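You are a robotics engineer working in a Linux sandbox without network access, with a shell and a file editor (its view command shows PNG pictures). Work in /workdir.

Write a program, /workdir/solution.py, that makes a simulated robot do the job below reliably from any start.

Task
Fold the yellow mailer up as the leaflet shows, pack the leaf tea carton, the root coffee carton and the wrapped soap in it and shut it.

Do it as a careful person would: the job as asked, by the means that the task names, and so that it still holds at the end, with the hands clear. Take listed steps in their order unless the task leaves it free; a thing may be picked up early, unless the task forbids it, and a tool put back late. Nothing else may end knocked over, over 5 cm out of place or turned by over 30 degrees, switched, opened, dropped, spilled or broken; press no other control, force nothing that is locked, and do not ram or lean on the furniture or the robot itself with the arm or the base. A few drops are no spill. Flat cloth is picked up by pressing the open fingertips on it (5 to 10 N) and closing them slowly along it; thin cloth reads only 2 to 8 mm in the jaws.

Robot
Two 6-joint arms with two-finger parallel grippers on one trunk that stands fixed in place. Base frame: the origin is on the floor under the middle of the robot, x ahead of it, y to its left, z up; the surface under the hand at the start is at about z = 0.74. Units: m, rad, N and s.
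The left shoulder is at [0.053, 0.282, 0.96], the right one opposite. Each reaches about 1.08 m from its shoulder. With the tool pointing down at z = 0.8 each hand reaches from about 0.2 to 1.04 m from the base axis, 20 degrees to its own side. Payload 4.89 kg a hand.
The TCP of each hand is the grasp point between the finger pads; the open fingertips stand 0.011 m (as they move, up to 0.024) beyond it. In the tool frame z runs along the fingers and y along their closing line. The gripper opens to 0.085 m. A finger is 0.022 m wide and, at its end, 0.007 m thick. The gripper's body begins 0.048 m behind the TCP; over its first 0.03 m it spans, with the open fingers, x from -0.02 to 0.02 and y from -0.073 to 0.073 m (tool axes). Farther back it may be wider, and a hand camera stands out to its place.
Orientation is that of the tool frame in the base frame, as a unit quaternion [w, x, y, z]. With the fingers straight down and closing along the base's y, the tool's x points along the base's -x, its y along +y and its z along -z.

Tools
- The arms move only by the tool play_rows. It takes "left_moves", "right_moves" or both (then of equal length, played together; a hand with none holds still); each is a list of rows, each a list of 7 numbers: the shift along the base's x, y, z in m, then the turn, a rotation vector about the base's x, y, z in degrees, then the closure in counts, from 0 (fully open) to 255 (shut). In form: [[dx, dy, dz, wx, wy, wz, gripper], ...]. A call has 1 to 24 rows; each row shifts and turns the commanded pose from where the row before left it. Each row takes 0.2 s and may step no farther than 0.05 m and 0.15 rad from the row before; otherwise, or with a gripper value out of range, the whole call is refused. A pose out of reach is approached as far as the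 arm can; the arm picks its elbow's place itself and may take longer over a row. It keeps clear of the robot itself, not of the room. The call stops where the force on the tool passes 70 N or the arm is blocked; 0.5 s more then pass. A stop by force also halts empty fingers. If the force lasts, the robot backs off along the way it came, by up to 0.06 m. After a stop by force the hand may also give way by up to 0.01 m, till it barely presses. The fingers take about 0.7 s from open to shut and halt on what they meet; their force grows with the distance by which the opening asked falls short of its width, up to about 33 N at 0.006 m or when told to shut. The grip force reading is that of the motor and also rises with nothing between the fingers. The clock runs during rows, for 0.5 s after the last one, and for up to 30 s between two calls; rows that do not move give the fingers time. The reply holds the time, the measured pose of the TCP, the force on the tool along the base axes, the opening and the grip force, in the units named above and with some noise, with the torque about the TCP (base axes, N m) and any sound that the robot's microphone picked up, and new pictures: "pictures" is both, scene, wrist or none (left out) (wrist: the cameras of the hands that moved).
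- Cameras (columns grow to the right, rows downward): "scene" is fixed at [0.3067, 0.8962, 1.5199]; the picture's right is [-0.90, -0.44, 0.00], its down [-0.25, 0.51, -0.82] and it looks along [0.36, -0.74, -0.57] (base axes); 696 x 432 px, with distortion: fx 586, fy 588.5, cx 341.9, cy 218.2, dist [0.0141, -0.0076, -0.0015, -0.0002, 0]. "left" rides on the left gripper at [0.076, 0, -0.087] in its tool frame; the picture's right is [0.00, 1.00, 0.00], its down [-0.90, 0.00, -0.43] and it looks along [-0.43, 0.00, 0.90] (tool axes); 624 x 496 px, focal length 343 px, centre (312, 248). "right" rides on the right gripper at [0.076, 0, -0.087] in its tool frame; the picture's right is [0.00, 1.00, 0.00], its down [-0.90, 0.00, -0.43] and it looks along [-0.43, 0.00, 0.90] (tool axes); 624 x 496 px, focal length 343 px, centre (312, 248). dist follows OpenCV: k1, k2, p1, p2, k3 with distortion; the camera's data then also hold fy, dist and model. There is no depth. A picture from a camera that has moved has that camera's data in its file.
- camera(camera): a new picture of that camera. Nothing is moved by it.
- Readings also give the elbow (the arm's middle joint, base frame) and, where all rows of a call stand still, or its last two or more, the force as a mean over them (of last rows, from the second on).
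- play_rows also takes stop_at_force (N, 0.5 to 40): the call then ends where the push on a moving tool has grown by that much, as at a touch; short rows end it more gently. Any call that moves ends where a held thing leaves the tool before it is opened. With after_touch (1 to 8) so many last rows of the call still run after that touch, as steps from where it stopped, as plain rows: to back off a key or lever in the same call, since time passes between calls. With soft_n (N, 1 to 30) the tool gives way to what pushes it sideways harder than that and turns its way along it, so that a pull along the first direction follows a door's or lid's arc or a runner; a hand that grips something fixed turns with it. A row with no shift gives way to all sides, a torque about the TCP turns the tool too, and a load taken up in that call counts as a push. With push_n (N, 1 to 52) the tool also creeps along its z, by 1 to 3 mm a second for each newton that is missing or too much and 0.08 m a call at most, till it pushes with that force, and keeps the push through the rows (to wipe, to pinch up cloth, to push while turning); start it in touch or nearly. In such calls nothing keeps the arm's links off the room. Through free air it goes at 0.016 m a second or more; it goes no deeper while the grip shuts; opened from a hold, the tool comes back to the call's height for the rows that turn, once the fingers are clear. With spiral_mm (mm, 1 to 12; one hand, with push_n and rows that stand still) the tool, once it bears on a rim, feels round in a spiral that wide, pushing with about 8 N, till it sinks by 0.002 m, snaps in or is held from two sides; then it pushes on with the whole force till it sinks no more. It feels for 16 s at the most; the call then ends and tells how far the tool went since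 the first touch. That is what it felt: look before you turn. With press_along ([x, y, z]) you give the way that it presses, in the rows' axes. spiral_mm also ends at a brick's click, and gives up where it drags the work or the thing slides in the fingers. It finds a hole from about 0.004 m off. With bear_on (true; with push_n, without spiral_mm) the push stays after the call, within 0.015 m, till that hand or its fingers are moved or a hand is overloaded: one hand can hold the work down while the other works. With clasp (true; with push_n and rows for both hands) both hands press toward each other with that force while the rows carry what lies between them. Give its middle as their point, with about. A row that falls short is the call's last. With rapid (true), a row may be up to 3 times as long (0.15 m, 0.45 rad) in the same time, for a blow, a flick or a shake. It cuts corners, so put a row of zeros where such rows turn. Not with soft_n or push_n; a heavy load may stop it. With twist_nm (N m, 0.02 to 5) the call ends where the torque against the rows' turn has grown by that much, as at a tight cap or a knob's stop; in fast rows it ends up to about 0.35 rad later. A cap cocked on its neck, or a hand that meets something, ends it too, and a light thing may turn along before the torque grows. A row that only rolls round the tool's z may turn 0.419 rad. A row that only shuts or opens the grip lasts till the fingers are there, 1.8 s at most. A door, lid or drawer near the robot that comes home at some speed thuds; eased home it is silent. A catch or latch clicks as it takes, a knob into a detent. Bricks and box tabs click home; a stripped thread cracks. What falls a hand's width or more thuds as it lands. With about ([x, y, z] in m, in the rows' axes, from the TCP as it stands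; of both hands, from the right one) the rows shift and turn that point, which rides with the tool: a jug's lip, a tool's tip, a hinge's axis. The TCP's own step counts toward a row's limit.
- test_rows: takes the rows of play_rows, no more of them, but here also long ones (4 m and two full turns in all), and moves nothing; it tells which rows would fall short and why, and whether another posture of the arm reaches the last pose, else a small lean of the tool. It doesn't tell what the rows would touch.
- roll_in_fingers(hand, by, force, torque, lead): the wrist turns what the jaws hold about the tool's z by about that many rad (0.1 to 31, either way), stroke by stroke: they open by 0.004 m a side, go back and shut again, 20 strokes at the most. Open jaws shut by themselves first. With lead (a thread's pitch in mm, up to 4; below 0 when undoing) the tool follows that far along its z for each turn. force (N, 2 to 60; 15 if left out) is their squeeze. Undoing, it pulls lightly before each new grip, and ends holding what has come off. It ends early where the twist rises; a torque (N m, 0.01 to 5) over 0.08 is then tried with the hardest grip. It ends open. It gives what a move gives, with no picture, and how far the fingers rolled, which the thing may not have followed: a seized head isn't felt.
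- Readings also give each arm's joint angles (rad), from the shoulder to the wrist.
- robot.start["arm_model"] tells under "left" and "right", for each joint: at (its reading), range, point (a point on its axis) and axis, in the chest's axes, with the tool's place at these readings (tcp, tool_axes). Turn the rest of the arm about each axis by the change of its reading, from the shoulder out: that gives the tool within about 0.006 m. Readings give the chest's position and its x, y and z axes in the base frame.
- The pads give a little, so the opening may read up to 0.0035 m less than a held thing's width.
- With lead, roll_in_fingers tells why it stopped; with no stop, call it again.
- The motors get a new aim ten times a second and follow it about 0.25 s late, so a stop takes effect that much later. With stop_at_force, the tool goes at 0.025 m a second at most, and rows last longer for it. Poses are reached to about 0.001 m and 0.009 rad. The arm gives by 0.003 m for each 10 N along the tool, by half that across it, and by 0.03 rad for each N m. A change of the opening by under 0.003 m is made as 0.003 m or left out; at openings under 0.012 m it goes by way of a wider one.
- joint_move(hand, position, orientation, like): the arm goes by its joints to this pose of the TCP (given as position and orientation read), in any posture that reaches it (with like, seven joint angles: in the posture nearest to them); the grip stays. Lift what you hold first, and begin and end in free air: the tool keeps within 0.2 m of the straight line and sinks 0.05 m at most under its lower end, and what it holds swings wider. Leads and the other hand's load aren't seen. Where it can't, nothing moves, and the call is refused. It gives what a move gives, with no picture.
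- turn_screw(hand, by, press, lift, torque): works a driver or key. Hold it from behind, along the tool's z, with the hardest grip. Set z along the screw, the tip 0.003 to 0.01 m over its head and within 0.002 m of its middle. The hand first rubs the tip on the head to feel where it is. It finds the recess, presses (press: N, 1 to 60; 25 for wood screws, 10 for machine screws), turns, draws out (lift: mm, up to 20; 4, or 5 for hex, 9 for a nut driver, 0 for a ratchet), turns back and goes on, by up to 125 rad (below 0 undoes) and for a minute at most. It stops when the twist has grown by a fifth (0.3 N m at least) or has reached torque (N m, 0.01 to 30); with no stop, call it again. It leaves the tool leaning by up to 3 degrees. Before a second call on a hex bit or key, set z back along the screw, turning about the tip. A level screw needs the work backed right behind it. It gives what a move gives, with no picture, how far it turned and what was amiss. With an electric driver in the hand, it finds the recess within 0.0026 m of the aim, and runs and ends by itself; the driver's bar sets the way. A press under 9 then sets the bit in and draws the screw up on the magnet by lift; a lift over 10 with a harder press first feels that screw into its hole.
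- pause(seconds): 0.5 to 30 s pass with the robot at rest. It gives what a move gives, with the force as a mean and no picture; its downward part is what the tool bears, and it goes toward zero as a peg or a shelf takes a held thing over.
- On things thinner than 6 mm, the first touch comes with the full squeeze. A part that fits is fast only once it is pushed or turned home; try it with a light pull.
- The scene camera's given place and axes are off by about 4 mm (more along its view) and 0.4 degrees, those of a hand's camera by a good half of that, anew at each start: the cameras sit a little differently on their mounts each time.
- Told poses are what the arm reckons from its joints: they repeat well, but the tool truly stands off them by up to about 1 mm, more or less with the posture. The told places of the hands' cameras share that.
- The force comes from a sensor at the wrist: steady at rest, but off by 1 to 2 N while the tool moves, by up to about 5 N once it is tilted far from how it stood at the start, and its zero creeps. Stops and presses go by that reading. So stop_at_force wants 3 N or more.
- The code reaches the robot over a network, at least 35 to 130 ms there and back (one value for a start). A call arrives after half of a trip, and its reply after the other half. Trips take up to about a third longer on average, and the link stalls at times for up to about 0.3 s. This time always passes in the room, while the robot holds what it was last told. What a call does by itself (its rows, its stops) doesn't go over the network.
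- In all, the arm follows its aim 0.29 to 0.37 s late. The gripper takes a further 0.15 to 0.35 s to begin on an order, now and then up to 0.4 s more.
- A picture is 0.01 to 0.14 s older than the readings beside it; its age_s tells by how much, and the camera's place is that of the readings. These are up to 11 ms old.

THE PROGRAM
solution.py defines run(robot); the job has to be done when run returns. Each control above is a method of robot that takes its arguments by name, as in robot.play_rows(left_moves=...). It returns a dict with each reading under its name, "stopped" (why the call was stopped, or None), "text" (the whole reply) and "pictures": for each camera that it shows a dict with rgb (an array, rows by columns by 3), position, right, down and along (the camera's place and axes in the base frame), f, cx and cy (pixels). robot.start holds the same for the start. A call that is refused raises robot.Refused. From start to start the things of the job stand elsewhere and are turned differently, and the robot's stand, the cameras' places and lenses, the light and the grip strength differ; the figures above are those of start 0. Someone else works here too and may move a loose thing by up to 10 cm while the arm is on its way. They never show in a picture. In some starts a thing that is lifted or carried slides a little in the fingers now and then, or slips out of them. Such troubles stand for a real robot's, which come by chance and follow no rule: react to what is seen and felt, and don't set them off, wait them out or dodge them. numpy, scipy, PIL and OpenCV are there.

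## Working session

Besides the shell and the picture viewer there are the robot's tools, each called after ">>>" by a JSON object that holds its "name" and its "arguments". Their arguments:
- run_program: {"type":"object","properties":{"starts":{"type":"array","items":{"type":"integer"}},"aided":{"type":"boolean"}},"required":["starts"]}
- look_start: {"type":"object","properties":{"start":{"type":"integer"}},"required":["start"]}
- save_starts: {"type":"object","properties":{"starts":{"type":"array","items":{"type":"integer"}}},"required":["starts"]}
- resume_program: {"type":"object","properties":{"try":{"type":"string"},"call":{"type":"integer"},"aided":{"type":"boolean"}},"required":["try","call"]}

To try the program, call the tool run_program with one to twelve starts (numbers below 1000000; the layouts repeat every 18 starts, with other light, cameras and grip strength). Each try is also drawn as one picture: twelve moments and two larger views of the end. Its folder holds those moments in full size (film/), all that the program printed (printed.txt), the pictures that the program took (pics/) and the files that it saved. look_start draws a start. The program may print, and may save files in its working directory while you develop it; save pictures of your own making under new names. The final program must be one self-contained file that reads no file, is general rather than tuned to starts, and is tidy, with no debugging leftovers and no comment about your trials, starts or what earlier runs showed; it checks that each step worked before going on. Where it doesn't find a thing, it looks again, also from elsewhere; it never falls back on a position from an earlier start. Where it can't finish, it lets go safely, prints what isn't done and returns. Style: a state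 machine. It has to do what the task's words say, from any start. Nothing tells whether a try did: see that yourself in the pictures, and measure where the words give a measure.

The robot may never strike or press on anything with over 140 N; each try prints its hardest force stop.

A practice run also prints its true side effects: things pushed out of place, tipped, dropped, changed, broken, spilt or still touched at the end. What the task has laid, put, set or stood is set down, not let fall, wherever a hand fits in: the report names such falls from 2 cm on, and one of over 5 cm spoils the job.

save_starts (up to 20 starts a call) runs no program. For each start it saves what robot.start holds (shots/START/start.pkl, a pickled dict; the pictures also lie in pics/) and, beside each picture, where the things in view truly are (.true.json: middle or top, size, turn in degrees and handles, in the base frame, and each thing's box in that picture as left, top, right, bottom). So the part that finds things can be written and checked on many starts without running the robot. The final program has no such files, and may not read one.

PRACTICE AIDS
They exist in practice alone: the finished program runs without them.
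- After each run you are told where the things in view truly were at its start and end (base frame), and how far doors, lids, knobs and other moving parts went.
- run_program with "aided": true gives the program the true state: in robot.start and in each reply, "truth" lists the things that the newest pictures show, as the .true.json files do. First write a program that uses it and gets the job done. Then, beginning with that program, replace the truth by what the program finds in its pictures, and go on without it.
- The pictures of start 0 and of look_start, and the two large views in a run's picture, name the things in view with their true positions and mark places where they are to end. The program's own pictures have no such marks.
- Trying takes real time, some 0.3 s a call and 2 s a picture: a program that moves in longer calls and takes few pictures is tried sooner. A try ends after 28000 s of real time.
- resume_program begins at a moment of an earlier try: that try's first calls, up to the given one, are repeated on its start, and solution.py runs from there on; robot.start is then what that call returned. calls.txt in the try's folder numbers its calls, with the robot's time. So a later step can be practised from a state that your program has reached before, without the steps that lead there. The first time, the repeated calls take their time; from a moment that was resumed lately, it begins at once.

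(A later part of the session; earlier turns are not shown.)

```bash
cd /workdir && cat src/e_job.py; cat dev/debug.py
```

```text
# ---------------------------------------------------------------- the job

class State(Enum):
    SURVEY = "finding the mailer, the goods and the table's edge"
    MAKE_ROOM = "making room for the blank"
    BACK_WALL = "raising the back wall"
    FRONT_WALL = "raising the front wall"
    EARS = "folding the ears in"
    SIDE_WALLS = "rolling the side walls in"
    PACK = "packing the goods"
    WINGS = "folding the lid's wings"
    FLAP = "folding the tuck flap"
    SHUT = "shutting the lid"


class Grasp(NamedTuple):
    hand: str
    pose: Pose      # in the frame of the good, as wide as the good is


TIPPING_DEPTH = 62      # table's edge to the base's middle when the front wall overhangs
OVERHANG_DEPTH = 24     # ... when the side panels overhang
SAFE_DEPTH = 75         # ... when the mailer stands wholly on the table
ENDS = {"front": -1, "back": 1}


class Job:
    """One method for each state. It returns when its step is seen to be done, and raises StepFailed if not.

    Flat card can't be picked off the table, so the blank is slid over the table's edge, where a finger gets under
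    it. Creases spring back, so each one is overfolded and held. One hand holds the mailer while the other works.
    """

    def __init__(self, robot):
        self.hands, self.eyes = Hands(robot), Eyes(robot)
        self.folds = {}         # crease angles, by panel
        self.goods = {}         # last seen places of the goods
        self.views = []         # the views in which the mailer was last found
        self.edge = None        # frame on the table's front edge, x toward the table
        self.near = self.far = None     # the hand on the mailer's side of the robot, and the other one
        self.locked = set()     # sides whose tabs have clicked home

    @property
    def place(self):
        return self.hands.frame

    def _unturned(self, pose):
        """A pose that goes with the mailer's position but not with its yaw."""
        return pose.seen_from(vec(0, 0, self.place[2]))

    # ---- finding the mailer

    def _fit_mailer(self, views, guess):
        loose = [name for name in ("back wall", "front wall") if name in self.folds]
        fit = fit_mailer(views, guess, self.folds, loose)
        if fit.share < 0.3:
            return False
        self.hands.frame, self.views = fit.values[:3], views
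        self.folds.update(zip(loose, fit.values[3:]))
        return True

    def _search_mailer(self, views, middle, span, yaws):
        xs, ys = (centre + np.arange(-span, span + 1, 20) for centre in middle[:2])
        x, y, yaw = search_mailer(views, self.folds, xs, ys, yaws)
        near = np.arange(-15, 16, 5)
        return self._fit_mailer(views, search_mailer(views, self.folds, x + near, y + near, yaw + near / 2))

    def _track(self):
        """Correct the mailer's place, with the hands where they are."""
        if not self._fit_mailer(self.eyes.look(), self.place):
            raise StepFailed("the mailer is not where it was")

    def _observe(self):
        """Take both hands to their lookouts and find the mailer, from higher up if need be."""
        for rise in (0, 0, 120, 0):
            before = self.place
            self.hands.move_both({hand: [self._unturned(lookout(s).shifted(z=rise))] for hand, s in SIDE.items()})
            views = self.eyes.look()
            found = self._fit_mailer(views, before) or self._search_mailer(
                views, before, 160, before[2] + np.arange(-60, 61, 10))
            if found and not rise and np.linalg.norm(self.place - before) < 20:
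                return
        raise StepFailed("the mailer is not to be found")

    def _angle(self, panel):
        self.folds[panel] = measure_fold(self.views, self.place, self.folds, panel)
        return self.folds[panel]

    def _confirm(self, expected, tolerance):
        """Look whether the creases stand at the expected angles."""
        self.folds.update(expected)
        self._observe()
        wrong = [f"the {panel} stands at {self.folds[panel]:.0f} degrees"
                 for panel, angle in expected.items() if abs(self._angle(panel) - angle) > tolerance]
        if wrong:
            raise StepFailed(" and ".join(wrong))

    # ---- holding and sliding the mailer

    def _press(self, hand, pose, force):
        """Bear down with about force N on what the fingertips touch at pose."""
        hands = self.hands
        hands.move(hand, pose.shifted(z=12), step=10)
        unloaded = hands.force(hand)[2]
        hands.move(hand, pose.shifted(z=-force / 4), step=6)
        for _ in range(3):
            missing = force - (hands.force(hand)[2] - unloaded)
            if missing < 0.2 * force:
                return
            hands.move(hand, hands.pose(hand).shifted(z=-min(missing / 3, 4)), step=5)
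        raise StepFailed(f"the {hand} hand finds nothing to hold")

    def _hold_base(self, hand, pose, force):
        above = pose.shifted(x=-20, z=110)
        self.hands.move(hand, stand_by(SIDE[hand], pose.axes, pose.width), above)
        self._track()
        self.hands.move(hand, pose.shifted(x=-3, z=25))
        self._press(hand, pose, force)

    def _pin_base(self, hand):
        """Hold the base with the shut fingers, which leaves room for the other hand."""
        s = SIDE[hand]
        self._hold_base(hand, on_base(5, s * 36, splayed(s, 5, 10), 0), 25)

    def _release_base(self, hand):
        pose = self.hands.pose(hand)
        self.hands.move(hand, pose.shifted(z=15), pose.shifted(z=30), pose.shifted(x=-20, z=120),
                        stand_by(SIDE[hand], pose.axes, pose.width))

    def _hold_side(self, hand, u=95):
        s = SIDE[hand]
        self.hands.move(hand, on_side_wall(s, u).shifted(y=s * 60, z=35))
        self._track()
        self.hands.move(hand, on_side_wall(s, u).shifted(z=15))
        self._press(hand, on_side_wall(s, u), 24)

    def _release_side(self, hand):
        pose = self.hands.pose(hand)
        self.hands.move(hand, pose.shifted(z=25), pose.shifted(y=SIDE[hand] * 80, z=45), step=20)

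    def _at_depth(self, depth):
        """The place square to the table's edge and that far in from it, straight across from the present one."""
        across = seen_from(vec(*self.place[:2], 0), self.edge)[1]
        return vec(*placed(vec(depth, across, 0), self.edge)[:2], self.edge[2])

    def _slide(self, depth, slack=2.5):
        """Slide the mailer by two fingertips on its base till it lies square at that depth."""
        def arrived():
            off = self._at_depth(depth) - self.place
            return np.linalg.norm(off[:2]) < slack and abs(wrap(off[2])) < slack / 3

        hand = self.near
        for _ in range(4):
            if arrived():
                return
            self._hold_base(hand, on_base(18, 0, leaning(10), 70), 16)
            for _ in range(3):
                grip, goal = self.hands.pose(hand), self._at_depth(depth)
                goal[2] = self.place[2] + np.clip(wrap(goal[2] - self.place[2]), -45, 45)
                self.hands.frame = goal
                self.hands.move(hand, grip, step=10, swing=3.5)
                self._track()
                if arrived():
                    break
            self._release_base(hand)
            self._observe()
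        raise StepFailed("the mailer does not slide to its place")

    # ---- handling the goods

    def _feel_edge(self, hand):
        """A point of the table's front edge beside the blank, found by a light touch."""
        hands = self.hands
        for ahead in (-215, -265, -315):
            start = Pose(vec(ahead, SIDE[hand] * 265, -8), DOWN, 0)
            hands.move(hand, start.shifted(z=120), start.shifted(z=30))
            if hands.move(hand, start, step=6, touch=4):
                hands.move(hand, start.shifted(z=40))
                continue
            touched = hands.move(hand, start.shifted(x=200), step=9, touch=4)
            point = placed(hands.tip(hand) + vec(PAD_HALF, 0, 0), hands.frame)
            hands.move(hand, hands.pose(hand).shifted(x=-25), hands.pose(hand).shifted(x=-25, z=150))
            if touched:
                return point
        raise StepFailed("the table's edge is not to be felt")

    def _find_good(self, good):
        """Look for a good where it was last seen, then all round the mailer; returns its place."""
        last = seen_from(vec(*self.goods.get(good, self.place)[:2], 0), self.place)
        first = "left" if last[1] > 0 else "right"
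        for hand, x, u in [(first, 0, 260), (OTHER[first], 0, 260), (first, -80, 400), (OTHER[first], -80, 400)]:
            self.hands.move(hand, self._unturned(Pose(vec(x, SIDE[hand] * u, 280), DOWN, 85)))
            place = find_good(self.eyes.look(hand), good, self.place, 500)
            if place is not None:
                self.goods[good] = place
                return place
        raise StepFailed(f"the {good.name} is not to be found")

    def _on_good(self, pose, place, floor=0.0):
        """A pose given in the frame of a good at place, in the mailer's frame."""
        return pose.shifted(z=floor).placed(place).seen_from(self.place)

    def _choose_grasp(self, good, place):
        """A grasp in reach: across the good's width if that can be, else across its length."""
        hand = "left" if seen_from(vec(*place[:2], 0), self.place)[1] > 0 else "right"
        for quarter, width in ((0, good.width), (90, good.length)):
            for heading in sorted(wrap(place[2] + quarter + vec(0, 180)), key=lambda h: abs(h + 15 * SIDE[hand])):
                spin = turn(z=heading - place[2])
                pose = Pose(spin @ vec(2, 0, 10), spin @ leaning(20 if width == good.width else 28), width)
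                there = self._on_good(pose, place)
                if abs(heading) < 130 and self.hands.reaches(hand, there.shifted(x=8, z=90), there.shifted(x=8)):
                    return Grasp(hand, pose)
        raise StepFailed(f"the {good.name} is out of reach")

    def _pick(self, good):
        """Grip a good gently and lift it; returns the grasp."""
        hands = self.hands
        for _ in range(4):
            place = self._find_good(good)
            grasp = hand, pose = self._choose_grasp(good, place)
            wide = pose.opened(min(pose.width + 22, 85))
            hands.move(hand, self._on_good(wide, place, 90), self._on_good(wide, place, 35))
            closer = find_good(self.eyes.look(hand), good, place, 20)
            if closer is None or np.linalg.norm((closer - place)[:2]) > 15 or abs(wrap(closer[2] - place[2], 180)) > 10:
                hands.move(hand, self._on_good(wide, place, 120))
                continue
            place = self.goods[good] = vec(*closer[:2], place[2] + wrap(closer[2] - place[2], 180))
            hands.move(hand, self._on_good(wide, place, 22))
            if hands.move(hand, self._on_good(wide, place), step=6, touch=5):
                hands.move(hand, self._on_good(wide, place, 120))
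                continue
            tight = pose.opened(pose.width - 2.2)
            hands.move(hand, *[self._on_good(tight, place)] * 2)
            hands.move(hand, self._on_good(tight, place, 30), self._on_good(tight, place, 85), step=30)
            if self._holds(good, grasp):
                return grasp
        raise StepFailed(f"the {good.name} could not be picked up")

    def _holds(self, good, grasp):
        """Whether the hand's camera shows the good between the jaws."""
        top = grid(np.arange(-16, 17, 2), np.arange(-16, 17, 2), good.height)
        aim = self.hands.aim[grasp.hand]
        top = (top - grasp.pose.tip) @ grasp.pose.axes @ aim.axes.T + aim.tip
        view, = self.eyes.look(grasp.hand)
        return view.sample(view.coloured(good.colour), top, 0).mean() > 0.3

    def _set_down(self, grasp, place, floor):
        """Lower the held good onto place and let go; False, still holding it, if something is in the way."""
        hand, hands = grasp.hand, self.hands
        there = self._on_good(grasp.pose, place, floor).opened(hands.pose(hand).width)
        if hands.move(hand, there, step=8, touch=5) and hands.tip(hand)[2] > there.tip[2] + 12:
            hands.move(hand, there.shifted(z=85))
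            return False
        there = hands.pose(hand).opened(grasp.pose.width + 5)
        hands.move(hand, there, there, there, there.shifted(z=25), there.shifted(x=-10, z=90))
        return True

    def _in_the_way(self, spot, clearance):
        """Whether the blank comes that close to a spot when it is slid out over the table's edge."""
        tipping, overhang = self._at_depth(TIPPING_DEPTH), self._at_depth(OVERHANG_DEPTH)
        way = np.vstack([np.linspace(self.place, tipping, 8), np.linspace(tipping, overhang, 3)])
        points = np.vstack([np.vstack(mailer_faces(place, {})) for place in way])
        return np.linalg.norm(points[:, :2] - spot[:2], axis=1).min() < clearance

    def _free_spot(self, good):
        """The nearest spot for a good that is in easy reach, clear of the blank and of the other goods."""
        here = self.goods[good]
        s = np.sign(seen_from(vec(*here[:2], 0), self.place)[1])
        spots = placed(grid(np.arange(0, 221, 10), s * np.arange(200, 311, 10), 0), self._at_depth(TIPPING_DEPTH))
        others = [place for other, place in self.goods.items() if other != good]
        for spot in sorted(spots.reshape(-1, 3), key=lambda spot: np.linalg.norm(spot[:2] - here[:2])):
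            if (spot[0] < 860 and all(np.linalg.norm(spot[:2] - other[:2]) > 100 for other in others)
                    and not self._in_the_way(spot, 55)):
                return spot
        raise StepFailed(f"there is no room for the {good.name}")

    def _shift_good(self, good):
        """Set a good down at a free spot, lengthways to the mailer."""
        spot = self._free_spot(good)
        grasp = self._pick(good)
        heading = np.degrees(np.arctan2(*grasp.pose.axes[1::-1, 2]))
        place = vec(*spot[:2], min((0, 180), key=lambda yaw: abs(wrap(yaw + heading - 10 * SIDE[grasp.hand]))))
        self.hands.move(grasp.hand, self._on_good(grasp.pose, place, 40).opened(self.hands.pose(grasp.hand).width))
        if not self._set_down(grasp, place, 0):
            raise StepFailed(f"the {good.name} could not be set down")
        self.goods[good] = place
        self._find_good(good)

    def _packed(self, good, views):
        """Where a good lies in the mailer, in the mailer's frame; None if it is not in it."""
        place = find_good(views, good, self.place, 60, CARD)
        if place is None:
            return None
        x, y, _ = seen_from(vec(*place[:2], 0), self.place)
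        return vec(x, y, wrap(place[2] - self.place[2], 180)) if abs(x) < 40 and abs(y) < 75 else None

    def _pack_good(self, good):
        hands = self.hands
        grasp = self._pick(good)
        hand, s, grip = grasp.hand, SIDE[grasp.hand], hands.pose(grasp.hand).width
        heading = np.degrees(np.arctan2(*grasp.pose.axes[1::-1, 2]))
< truncated lines 304-343 >
...         views += self.eyes.look(*(HANDS if spin else CAMERAS))
        place = self.eyes.learn(views, rough)
        left, right = (self._feel_edge(hand) for hand in HANDS)
        self.edge = vec(*right[:2], np.degrees(np.arctan2(right[0] - left[0], left[1] - right[1])))
        hands.frame = place
        self.near = "left" if place[1] > 0 else "right"
        self.far = OTHER[self.near]
        for good in GOODS:
            seen = find_good(views[-2:], good, place, 500)
            self.goods[good] = self._find_good(good) if seen is None else seen
        self._observe()

    def make_room(self):
        for good in GOODS:
            place = self.goods[good]
            in_the_way = any(self._in_the_way(point, 8) for point in good.faces(place, 0)[0][::3])
            self.hands.move_both({hand: [self._unturned(stand_by(s, DOWN, 85))] for hand, s in SIDE.items()})
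            if in_the_way or self._choose_grasp(good, place).pose.width != good.width:
                self._shift_good(good)
        self._observe()

    def back_wall(self):
        hands, near, far, s = self.hands, self.near, self.far, SIDE[self.near]
        self._slide(TIPPING_DEPTH)
        rod, tipper = Pose(vec(170, s * 104, 35), sideways(s, 25), 0), on_base(-100, 0, leaning(68), 85)
        hands.move_both({near: [rod.shifted(x=-40, y=s * 90, z=80), rod.shifted(y=s * 60, z=20)],
                         far: [stand_by(-s, leaning(40), 85), tipper.shifted(x=-10, z=110), tipper.shifted(z=40)]})
        self._track()
        hands.move_both({near: [rod.shifted(y=s * 56)], far: [tipper.shifted(z=7)]})
        hands.move(far, tipper.shifted(z=-13), step=4)
        hands.move(near, rod, step=20)
        hands.move(far, tipper.shifted(z=27), step=6)
        hands.move(far, tipper.shifted(x=80, z=25))
        self._press(far, tipper.shifted(x=80), 28)

        def wall(angle, radius, u=65, dip=70):
            return behind_wall(1, angle, radius, s * u, sideways(s, dip))

        hands.move(near, *[behind_wing_root(s, angle) for angle in range(25, 131, 7)])
        hands.move(near, wall(135, 122, 104, 45), wall(135, 115, 70), wall(132, 60), wall(132, 48), step=10)
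        hands.move(near, *[wall(angle, 48) for angle in range(138, 163, 6)])
        hands.pause(4)
        hands.move(near, wall(150, 48), wall(140, 48), wall(132, 48), wall(132, 115, 70), wall(132, 122, 104, 45),
                   behind_wing_root(s, 126), step=15)
        hands.move(near, *[behind_wing_root(s, angle) for angle in range(120, 69, -10)],
                   behind_wing_root(s, 70).shifted(y=s * 90))
        hands.move(far, tipper.shifted(x=80, z=9), tipper.shifted(x=65, z=22), tipper.shifted(z=30),
                   tipper.shifted(x=-10, z=110), stand_by(-s, leaning(40), 85))
        self._confirm({"back wall": 89}, 10)

    def front_wall(self):
        hands, near, far, s = self.hands, self.near, self.far, SIDE[self.far]
        self._slide(TIPPING_DEPTH, 6)
        self._hold_base(near, on_base(19, -s * 35, leaning(12), 85), 28)

        def wall(angle):
            return behind_wall(-1, angle, 50, s * 55, leaning(60))

        below = Pose(vec(-100, s * 55, -30), leaning(60), 0)
        hands.move(far, stand_by(s, leaning(40), 0), below.shifted(x=-35, y=s * 40, z=130), below.shifted(x=-35, z=50),
                   below.shifted(x=-35), below, *[wall(angle) for angle in range(0, 163, 9)])
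        hands.pause(4)
        hands.move(far, *[wall(angle) for angle in range(150, 69, -10)], below.shifted(x=-30, y=s * 25, z=90),
                   below.shifted(x=-20, y=s * 120, z=150), stand_by(s, leaning(40), 0))
        self._release_base(near)
        self._confirm({"front wall": 87}, 12)

    def ears(self):
        hands = self.hands
        self._slide(OVERHANG_DEPTH)
        for hand in (self.far, self.near):
            s = SIDE[hand]
            self._pin_base(OTHER[hand])
            hands.move(hand, stand_by(s, splayed(s, 52, 8), 0), Pose(vec(-110, s * 190, 70), splayed(s, 52, 8), 0))
            for end in ENDS.values():
                way_in, way_out = ear_strokes(s, end)
                hands.move(hand, *way_in[:2])
                hands.move(hand, *way_in[2:], step=10)
                hands.pause(3)
                hands.move(hand, *way_out, *upright_stroke(s, end), step=22)
            hands.move(hand, stand_by(s, splayed(s, 52, 8), 0))
            self._release_base(OTHER[hand])
            self._confirm({f"{hand} {end} ear": 88 for end in ENDS}, 25)

    def side_walls(self):
        for hand in (self.near, self.far):
            if hand not in self.locked:
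                self._side_wall(hand)

    def _side_wall(self, hand):
        hands, s = self.hands, SIDE[hand]
        self._slide(OVERHANG_DEPTH, 3.5)
        self._pin_base(OTHER[hand])
        clicks = hands.clicks
        hands.move(hand, stand_by(s, leaning(40), 0), *raise_side_stroke(s), step=30)
        hands.move(hand, *roll_side_stroke(s))
        pinch = Pose(vec(0, s * 95.2, 9), leaning(8), 0)
        hands.move(hand, *[pinch.shifted(y=-s * 7.2).opened(26)] * 2, *[pinch] * 3, step=2)
        hands.move(hand, *[pinch.opened(25)] * 3, pinch.shifted(x=-8, z=71).opened(25),
                   *[pinch.shifted(x=-8, z=69)] * 3)
        hands.move(hand, pinch.shifted(x=-8, y=-s * 1.2, z=49), step=4)
        hands.move(hand, pinch.shifted(x=-15, z=100), stand_by(s, leaning(8), 0))
        self._release_base(OTHER[hand])
        self.folds.update({f"{hand} wall top": 90, f"{hand} inner wall": 90})
        self._confirm({f"{hand} outer wall": 90}, 8)
        if hands.clicks == clicks:
            raise StepFailed(f"the tabs of the {hand} wall did not click home")
        self.locked.add(hand)

    def pack(self):
        self._slide(SAFE_DEPTH, 6)
        for good in GOODS:
            self._pack_good(good)
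        self._observe()

    def wings(self):
        hands = self.hands
        for hand in (self.far, self.near):
            s = SIDE[hand]
            self._hold_side(OTHER[hand])
            hands.move(hand, on_wing(s, 0).shifted(x=12, y=s * 55), on_wing(s, 0).shifted(x=12))
            hands.move(hand, *[on_wing(s, angle) for angle in (*range(0, 111, 10), *range(115, 161, 5), 160, 160)],
                       step=10)
            hands.pause(3)
            hands.move(hand, *[on_wing(s, angle) for angle in range(155, 79, -5)], on_wing(s, 80).shifted(y=s * 80),
                       step=20)
            self._release_side(OTHER[hand])
            self._confirm({f"{hand} wing": 93}, 15)

    def flap(self):
        hands, hand, s = self.hands, self.near, SIDE[self.near]
        self._hold_side(self.far)
        above = on_flap(s, 0, 85, 45)
        hands.move(hand, above.shifted(x=-50, y=s * 170), above, on_flap(s, 0, 25, 45))
        hands.move(hand, *[on_flap(s, 0, 25, width) for width in (30, 15, 0, 0, 0)])
        if hands.width(hand) < 1.5:
            raise StepFailed("the flap is not between the fingers")
        hands.move(hand, *[on_flap(s, angle, 25, 0) for angle in range(5, 86, 5)])
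        hands.pause(2)
        hands.move(hand, *[on_flap(s, angle, 25, 0) for angle in range(80, 49, -5)],
                   *[on_flap(s, 50, 25, width) for width in (15, 30, 30, 30)], on_flap(s, 50, 85, 30),
                   on_flap(s, 50, 85, 30).shifted(y=s * 190))
        self._release_side(self.far)
        self._confirm({"flap": 46}, 20)

    def shut(self):
        hands, hand, s = self.hands, self.near, SIDE[self.near]
        self._hold_side(self.far, 97)
        above = astride_flap(s, 90).shifted(z=35)
        hands.move(hand, above.shifted(x=-50, y=s * 190), above)
        hands.move(hand, *[astride_flap(s, rise) for rise in range(90, 23, -3)], step=10)
        hands.move(hand, on_lid(s, 22, 28, 50), on_lid(s, 18, 15), *[on_lid(s, rise) for rise in (10, 7, 4, 2, 0)],
                   on_lid(s, 0).shifted(z=-4))
        hands.pause(4)
        hands.move(hand, on_lid(s, 0).shifted(z=30), on_lid(s, 0).shifted(y=s * 100, z=110))
        self._release_side(self.far)
        self.folds["flap"] = 90
        self._confirm({"lid": 90}, 5)

    # ---- after a failure

    def let_go(self):
        """Take both hands off the work."""
        hands = self.hands
        for hand in sorted(HANDS, key=lambda hand: hands.force(hand)[2]):
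            pose = hands.pose(hand)
            eased = pose.shifted(z=12).opened(max(pose.width, 20))
            clear = eased.shifted(*-60 * pose.axes[:, 2])
            hands.move(hand, pose.opened(eased.width), eased, clear, clear.shifted(z=max(0, 150 - clear.tip[2])),
                       step=20)


def run(robot):
    job = Job(robot)
    for state in State:
        getattr(job, state.name.lower())()


# ================================================================ DEBUG LAYER
import pickle, glob, traceback, sys
np.set_printoptions(precision=1,suppress=True,linewidth=200)
class Spy:
    def __init__(s,robot):
        s.r=robot; s.start=robot.start; s.Refused=robot.Refused; s.T={}; s.meta=[]; s.clock=robot.start['clock']; s.n=0; s.f=open('log.txt','w'); s.fits=[]; s.states={}
    def log(s,*a): print(f'{s.clock:.0f}s #{s.n}',*a,file=s.f,flush=True)
    def __getattr__(s,name):
        def call(**k):
            r=getattr(s.r,name)(**k); s.n+=1; s.clock=r.get('clock',s.clock)
            if name in('play_rows','pause'):
                s.T={}; st=[f for f in traceback.extract_stack() if 'solution' in f.filename and not f.name.startswith(('move','call','pause','wrapped'))][-1]
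                odd=[l for l in r['text'].split('\n') if not (l.startswith(('clock','left_','right_','chest','stops so')) or 'joints allow' in l)]
                H=s.job.hands; old=H.reply; H.reply=r
                s.log('  mv',f'{st.name}:{st.lineno}',*[f'{h[0].upper()}{H.tip(h)} F{H.force(h)} w{H.width(h):.1f}'+(f" g{r[h+'_gripper_force']}" if r[h+'_gripper_force']>2 else '') for h in HANDS if h+'_moves' in k or name=='pause'],*['!!'+o[:110] for o in odd]); H.reply=old
            if name=='camera':
                p=r['pictures'][k['camera']]; p['id']=len(s.meta)
                s.meta.append(dict({a:b for a,b in p.items() if a!='rgb'},camera=k['camera'],sum=int(p['rgb'].sum()),truth=r.get('truth'),text=r['text']))
                for t in r.get('truth') or []: s.T[t['name'].replace('yellow mailer ','').replace('lid wing','wing').replace('tuck ','')]=t
            return r
        return call
    def true_place(s):
        T=s.T; ref={'front wall':(-54,0),'back wall':(54,0),'left outer wall':(0,98.3),'right outer wall':(0,-98.3)}
        ab=[(p,T[n]['pivot'][:2]) for n,p in ref.items() if n in T]+([((0,0),T['yellow mailer']['centre'][:2])] if 'yellow mailer' in T else [])
        if len(ab)<2: return vec(*np.array(ab[0][1])*1000,T['yellow mailer']['yaw']+90) if 'yellow mailer' in T else vec(np.nan,np.nan,np.nan)
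        a=np.array([x[0] for x in ab]); b=np.array([x[1] for x in ab])*1000; da=a-a.mean(0); db=b-b.mean(0)
        th=np.degrees(np.arctan2((da[:,0]*db[:,1]-da[:,1]*db[:,0]).sum(),(da*db).sum()))
        if 'yellow mailer' in T: t0=T['yellow mailer']['yaw']+90; th=np.clip(th,t0-.5,t0+.5)
        return vec(*(b.mean(0)-turn(z=th)[:2,:2]@a.mean(0)),th)
    def dump(s):
        j=s.job; pickle.dump(dict(meta=s.meta,fits=s.fits,mounts=j.eyes.mounts,table=j.eyes.table_rgb),open('data.pkl','wb')); pickle.dump(s.states,open('jobstate.pkl','wb'))
    def key(s,r): return (round(r['clock'],1),)+tuple(np.round(r['left_position'],2))+tuple(np.round(r['right_position'],2))
_run=run
def run(robot):
    S=Spy(robot); skip=[]
    def patch(cls,name,fn):
        old=getattr(cls,name)
        def wrapped(*a,**k): return fn(old,*a,**k)
        setattr(cls,name,wrapped)
    def init(old,j,r):
        old(j,r); S.job=j
        if robot.start['clock']>0:
            for f in sorted(glob.glob('/workdir/runs/*/jobstate.pkl')):
                d=pickle.load(open(f,'rb')).get(S.key(robot.start))
                if d:
                    j.__dict__.update(d['job']); j.goods={g:d['goods'][g.name] for g in GOODS if g.name in d['goods']}; j.hands.frame=d['frame']; j.hands.aim={h:Pose(*p) for h,p in d['aim'].items()}
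                    j.eyes.mounts,j.eyes.table_rgb=d['eyes']; skip[:]=d['done']; S.n=d['n']
            print('restored',skip[-1:])
    patch(Job,'__init__',init)
    g=globals(); fm=g['fit_mailer']; fg=g['find_good']; mf=g['measure_fold']
    def caller(): return '/'.join(f.name for f in traceback.extract_stack() if 'solution' in f.filename and f.name in Job.__dict__ and f.name!='_fit_mailer')
    def fit_mailer_(views,place,folds,loose=()):
        f=fm(views,place,folds,loose); t=S.true_place()
        S.fits.append(('fit',caller(),[v.picture['id'] for v in views],np.array(place),dict(folds),list(loose),t))
        S.log('FIT',caller(),f.values[:3],'err',f.values[:3]-t,f'share {f.share:.2f}','moved',f.values[:3]-place,*[f"{n}={v:.0f}({S.T.get(n,{}).get('now')})" for n,v in zip(loose,f.values[3:])]); return f
    def find_good_(views,good,middle,span,floor=0.0):
        p=fg(views,good,middle,span,floor); t=S.T.get(good.name); t=t and vec(*np.array(t['centre'][:2])*1000,t['yaw'])
        S.fits.append(('good',caller(),[v.picture['id'] for v in views],good.name,np.array(middle),span,floor,t))
        S.log('GOOD',caller(),good.name,p,'err',None if p is None or t is None else vec(*(p-t)[:2],wrap(p[2]-t[2],180))); return p
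    def measure_fold_(views,place,folds,name):
        a=mf(views,place,folds,name); S.log('FOLD',name,a,'true',S.T.get(name,{}).get('now'))
        S.fits.append(('fold',caller(),[v.picture['id'] for v in views],np.array(place),dict(folds),name,S.T.get(name,{}).get('now'))); return a
    g.update(fit_mailer=fit_mailer_,find_good=find_good_,measure_fold=measure_fold_)
    def note(old,H,r): old(H,r); S.last=S.n
    patch(Hands,'_note',note)
    for st in State:
        def state(old,j,st=st):
            if st.name in skip: return
            try: out=old(j)
            except StepFailed as e:
                S.log('FAILED',st.name,e); print(f'{S.clock:.0f}s FAILED',st.name,e)
                if STOP_ON_FAIL: j.eyes.look(); raise SystemExit
                raise
            S.log('DONE',st.name,'resume at',S.last,' '.join(f"{''.join(w[0] for w in n.split()).upper()}={t['now']:.0f}" for n,t in sorted(S.T.items()) if n in PANELS and abs(t.get('now',0))>1))
            import copy
            S.states[S.key(j.hands.reply)]=copy.deepcopy(dict(job={k:v for k,v in j.__dict__.items() if k not in('hands','eyes','views','goods')},goods={g.name:p for g,p in j.goods.items()},frame=j.hands.frame,aim={h:tuple(p) for h,p in j.hands.aim.items()},eyes=(j.eyes.mounts,j.eyes.table_rgb),done=[s.name for s in list(State)[:list(State).index(st)+1]],n=S.last)); S.dump()
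            if st.name==STOP_AFTER: raise SystemExit
            return out
        if hasattr(Job,st.name.lower()): patch(Job,st.name.lower(),state)
    try: _run(S)
    except SystemExit: pass
    finally: S.dump()
```

```bash
cd /workdir && sed -n 298,348p src/e_job.py; cat dev/fake.py; cat dev/mont.py; ls runs | tail -8
```

```text
    def _pack_good(self, good):
        hands = self.hands
        grasp = self._pick(good)
        hand, s, grip = grasp.hand, SIDE[grasp.hand], hands.pose(grasp.hand).width
        heading = np.degrees(np.arctan2(*grasp.pose.axes[1::-1, 2]))
        lifted = hands.pose(hand)
        hands.move(hand, lifted.shifted(y=s * max(0, 240 - s * lifted.tip[1])),
                   Pose(vec(-20, s * 240, 100), leaning(20), grip), step=35)
        self._track()
        slot = vec(*placed(vec(6, 30 * good.slot, 0), self.place)[:2], self.place[2] - heading)
        hands.move(hand, self._on_good(grasp.pose, slot, 85).shifted(x=-8).opened(grip),
                   self._on_good(grasp.pose, slot, 72).opened(grip), step=35)
        if not self._holds(good, grasp):
            raise StepFailed(f"the {good.name} slipped out of the fingers")
        if not self._set_down(grasp, slot, CARD):
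            raise StepFailed(f"the {good.name} does not go into its place")
        if good.slot:
            beside = Pose(vec(7, -12 * good.slot, 12), leaning(15), 0)
            pushed = beside.shifted(y=35.5 * good.slot)
            hands.move(hand, *[beside.shifted(x=-8, z=60)] * 3, beside.shifted(z=20))
            hands.move(hand, beside, pushed, step=6)
            hands.move(hand, pushed.shifted(y=-5 * good.slot), beside.shifted(x=-10, z=80))
        hands.move(hand, Pose(vec(-5, 0, 120), leaning(8), 85))
        lies = self._packed(good, self.eyes.look(hand))
        hands.move(hand, stand_by(s, leaning(8), 85))
        if lies is None:
            raise StepFailed(f"the {good.name} is not in the mailer")

    # ---- the states

    def survey(self):
        hands, views = self.hands, self.eyes.look()
        for y in (0, 250, -250, None):
            if self._search_mailer(views, vec(750, 0), 440, np.arange(-180, 180, 10)):
                break
            if y is None:
                raise StepFailed("the blank is not to be found")
            hands.move_both({hand: [Pose(vec(680, y + s * 200, 350), DOWN, 85)] for hand, s in SIDE.items()})
            views = self.eyes.look()
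        rough = self.place
        hands.frame = vec(*rough[:2], 0)
        views = []
        for x, u, z, spin in ((20, 170, 300, -90), (20, 170, 110, -90), (-20, 230, 330, 0)):
            hands.move_both({hand: [Pose(vec(x, s * u, z), turn(z=s * spin) @ DOWN, 85)] for hand, s in SIDE.items()})
            views += self.eyes.look(*(HANDS if spin else CAMERAS))
        place = self.eyes.learn(views, rough)
        left, right = (self._feel_edge(hand) for hand in HANDS)
        self.edge = vec(*right[:2], np.degrees(np.arctan2(right[0] - left[0], left[1] - right[1])))
        hands.frame = place
        self.near = "left" if place[1] > 0 else "right"
# offline reach / clearance check with a kinematic stand-in for the robot
import sys,glob,traceback; sys.path.insert(0,'dev')
from kin import Kin,pickle
exec(''.join(open(f).read() for f in sorted(glob.glob('src/*.py'))))
def seg(a,b,c,d):
    t=np.linspace(0,1,12)[:,None]; return np.linalg.norm((a+t*(b-a))[:,None]-(c+t*(d-c))[None],axis=2).min()
class Fake:
    def __init__(s,st,edge):
        s.K={h:Kin(st,h) for h in HANDS}; s.start=dict(st); s.edge=edge/1000; s.q={h:s.K[h].at.copy() for h in HANDS}; s.t=0
        s.p={h:np.array(st[h+'_position']) for h in HANDS}; s.R={h:DOWN.copy() for h in HANDS}; s.w={h:85 for h in HANDS}; s.worst={}; s.L={}
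    def where(s):
        return '/'.join(f'{f.name}:{f.lineno}' for f in traceback.extract_stack() if f.filename=='<string>' and not f.name.startswith('move'))
    def rec(s,k,v,lim):
        if v<lim:
            key=(k,s.where()); s.worst[key]=min(s.worst.get(key,9e9),round(float(v),3))
    def reply(s):
        r={'stopped':None,'text':''}
        for h in HANDS:
            r[h+'_position']=s.p[h]; r[h+'_orientation']=np.roll(Rotation.from_matrix(s.R[h]).as_quat(),1); r[h+'_width']=max(s.w[h],3)/1000; r[h+'_force']=[0,0,-s.p[h][2]*1300]
        return r
    def pause(s,seconds): s.t+=seconds; return s.reply()
    def test_rows(s,**k):
        (n,rows),=k.items(); h=n[:-6]; p,R,q=s.p[h],s.R[h],s.q[h]
        for r in rows:
            for i in range(8):
                p=p+np.array(r[:3])/8; R=turn(*np.array(r[3:6])/8)@R; q,e=s.K[h].ik(p,R,q)
            if e>1e-3: return {'text':'fall short'}
        return {'text':''}
    def play_rows(s,stop_at_force=None,**k):
        n=len(next(iter(k.values()))); s.t+=0.2*n+0.7
        for i in range(n):
            for m,rows in k.items():
                h=m[:-6]; r=rows[i]; assert np.linalg.norm(r[:3])<0.05 and np.linalg.norm(r[3:6])<8.5,r
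                s.p[h]=s.p[h]+r[:3]; s.R[h]=turn(*r[3:6])@s.R[h]; s.w[h]=85.3*(1-r[6]/255)
                q,e=s.K[h].ik(s.p[h],s.R[h],s.q[h],30); s.rec(h+' ik',-e,-1e-3); s.rec(h+' jump',-abs(q-s.q[h]).max(),-0.5); s.q[h]=q
                K=s.K[h]; lim=np.minimum(q-K.rng[:,0],K.rng[:,1]-q); s.rec(h+f' limit{lim.argmin()}',lim.min(),0.25 if lim.argmin()==2 else 0.08); s.rec(h+' sing',abs(np.sin(q[4])),0.2)
                p,R,P,A=K.fk(q); w2=p-0.242*R[:,2]
                s.L[h]=[(P[2],P[3],.06),(P[3],P[4],.06),(P[4],w2,.055),(w2,p-0.1*R[:,2],.045),(p+R@[0.08,0,-.1],p+R@[0.08,0,-.1],.03)]
                for nm,c in (('fore',P[3]),('w1',P[4]),('w2',w2)):
                    s.rec(h+' table '+nm,np.hypot(max(0,s.edge-c[0]),max(0,c[2]-0.74))-0.064,0.015)
            if len(s.L)==2 and i%2==0: s.rec('arms',min(seg(a,b,c,d)-r1-r2 for a,b,r1 in s.L['left'] for c,d,r2 in s.L['right']),0.015)
        return s.reply()
def track(self): pass
def observe(self): self.hands.move_both({hand: [self._unturned(lookout(s))] for hand, s in SIDE.items()})
def confirm(self,e,t): self.folds.update(e); self.hands.clicks+=1; observe(self)
Job._track=track; Job._observe=observe; Job._confirm=confirm; Job._holds=lambda *a:True; Job._packed=lambda *a:vec(0,0,0); Eyes.look=lambda *a:[]
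import json
for n in map(int,sys.argv[1:]):
    st=pickle.load(open(f'shots/{n}/start.pkl','rb')); T={t['name']:t for f in glob.glob(f'shots/{n}/pics/*.true.json') for t in json.load(open(f))['things']}
    pl=lambda n,o=0:vec(*np.array(T[n]['centre'][:2])*1000,T[n]['yaw']+o)
    edge=648 if T.get('crank knob',{'centre':[0]})['centre'][0]>0.75 else 598
    r=Fake(st,edge); j=Job(r); j.hands.frame=pl('yellow mailer',90); j.edge=vec(edge,0,0); j.goods={g:pl(g.name) for g in GOODS}
    j.near='left' if j.place[1]>0 else 'right'; j.far=OTHER[j.near]; observe(j); g0=dict(j.goods)
    find_good=lambda v,g,*a:j.goods[g]
    try:
        for state in list(State)[1:]: getattr(j,state.name.lower())()
    except StepFailed as e: print('FAIL',e)
    print(n,edge,T.get('crank knob',{'centre':[0]})['centre'],j.place.round(),round(r.t),[(g.name[:4],g0[g].round().tolist(),j.goods[g].round().tolist()) for g in GOODS if np.linalg.norm((g0[g]-j.goods[g])[:2])>1])
    for k,v in r.worst.items(): print('    ',k,v)
import sys, cv2, numpy as np, glob
# mont.py run crop(x0,y0,x1,y1|-) scale names...
a=sys.argv[1].split('_'); run=glob.glob(f'runs/{int(a[0]):03d}_start'+(a[1] if a[1:] else '*'))[0]; crop=sys.argv[2]; k=float(sys.argv[3]); ims=[]
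for n in sys.argv[4:]:
    for f in sorted(glob.glob(f'{run}/pics/{n}*.png') or glob.glob(f'{run}/film/{n}*.png')):
        im=cv2.imread(f)
        if crop!='-' and ('left' not in f and 'right' not in f):
            x0,y0,x1,y1=map(int,crop.split(',')); im=im[y0:y1,x0:x1]
        h=int(k); im=cv2.resize(im,(int(im.shape[1]*h/im.shape[0]),h),interpolation=cv2.INTER_CUBIC if h>im.shape[0] else cv2.INTER_AREA)
        cv2.putText(im,f.split('/')[-1][:-4],(3,14),0,0.5,(0,0,255),1); ims.append(im)
rows=[[]]
for im in ims:
    if sum(i.shape[1] for i in rows[-1])+im.shape[1]>1400: rows.append([])
    rows[-1].append(im)
rows=[np.hstack(r) for r in rows]; W=max(r.shape[1] for r in rows)
cv2.imwrite('tmp/a.png',np.vstack([np.pad(r,((0,0),(0,W-r.shape[1]),(0,0))) for r in rows]))
028_start10
029_start10
030_start10
032_start18
032_start19
032_start20
033_start18
033_start20
```

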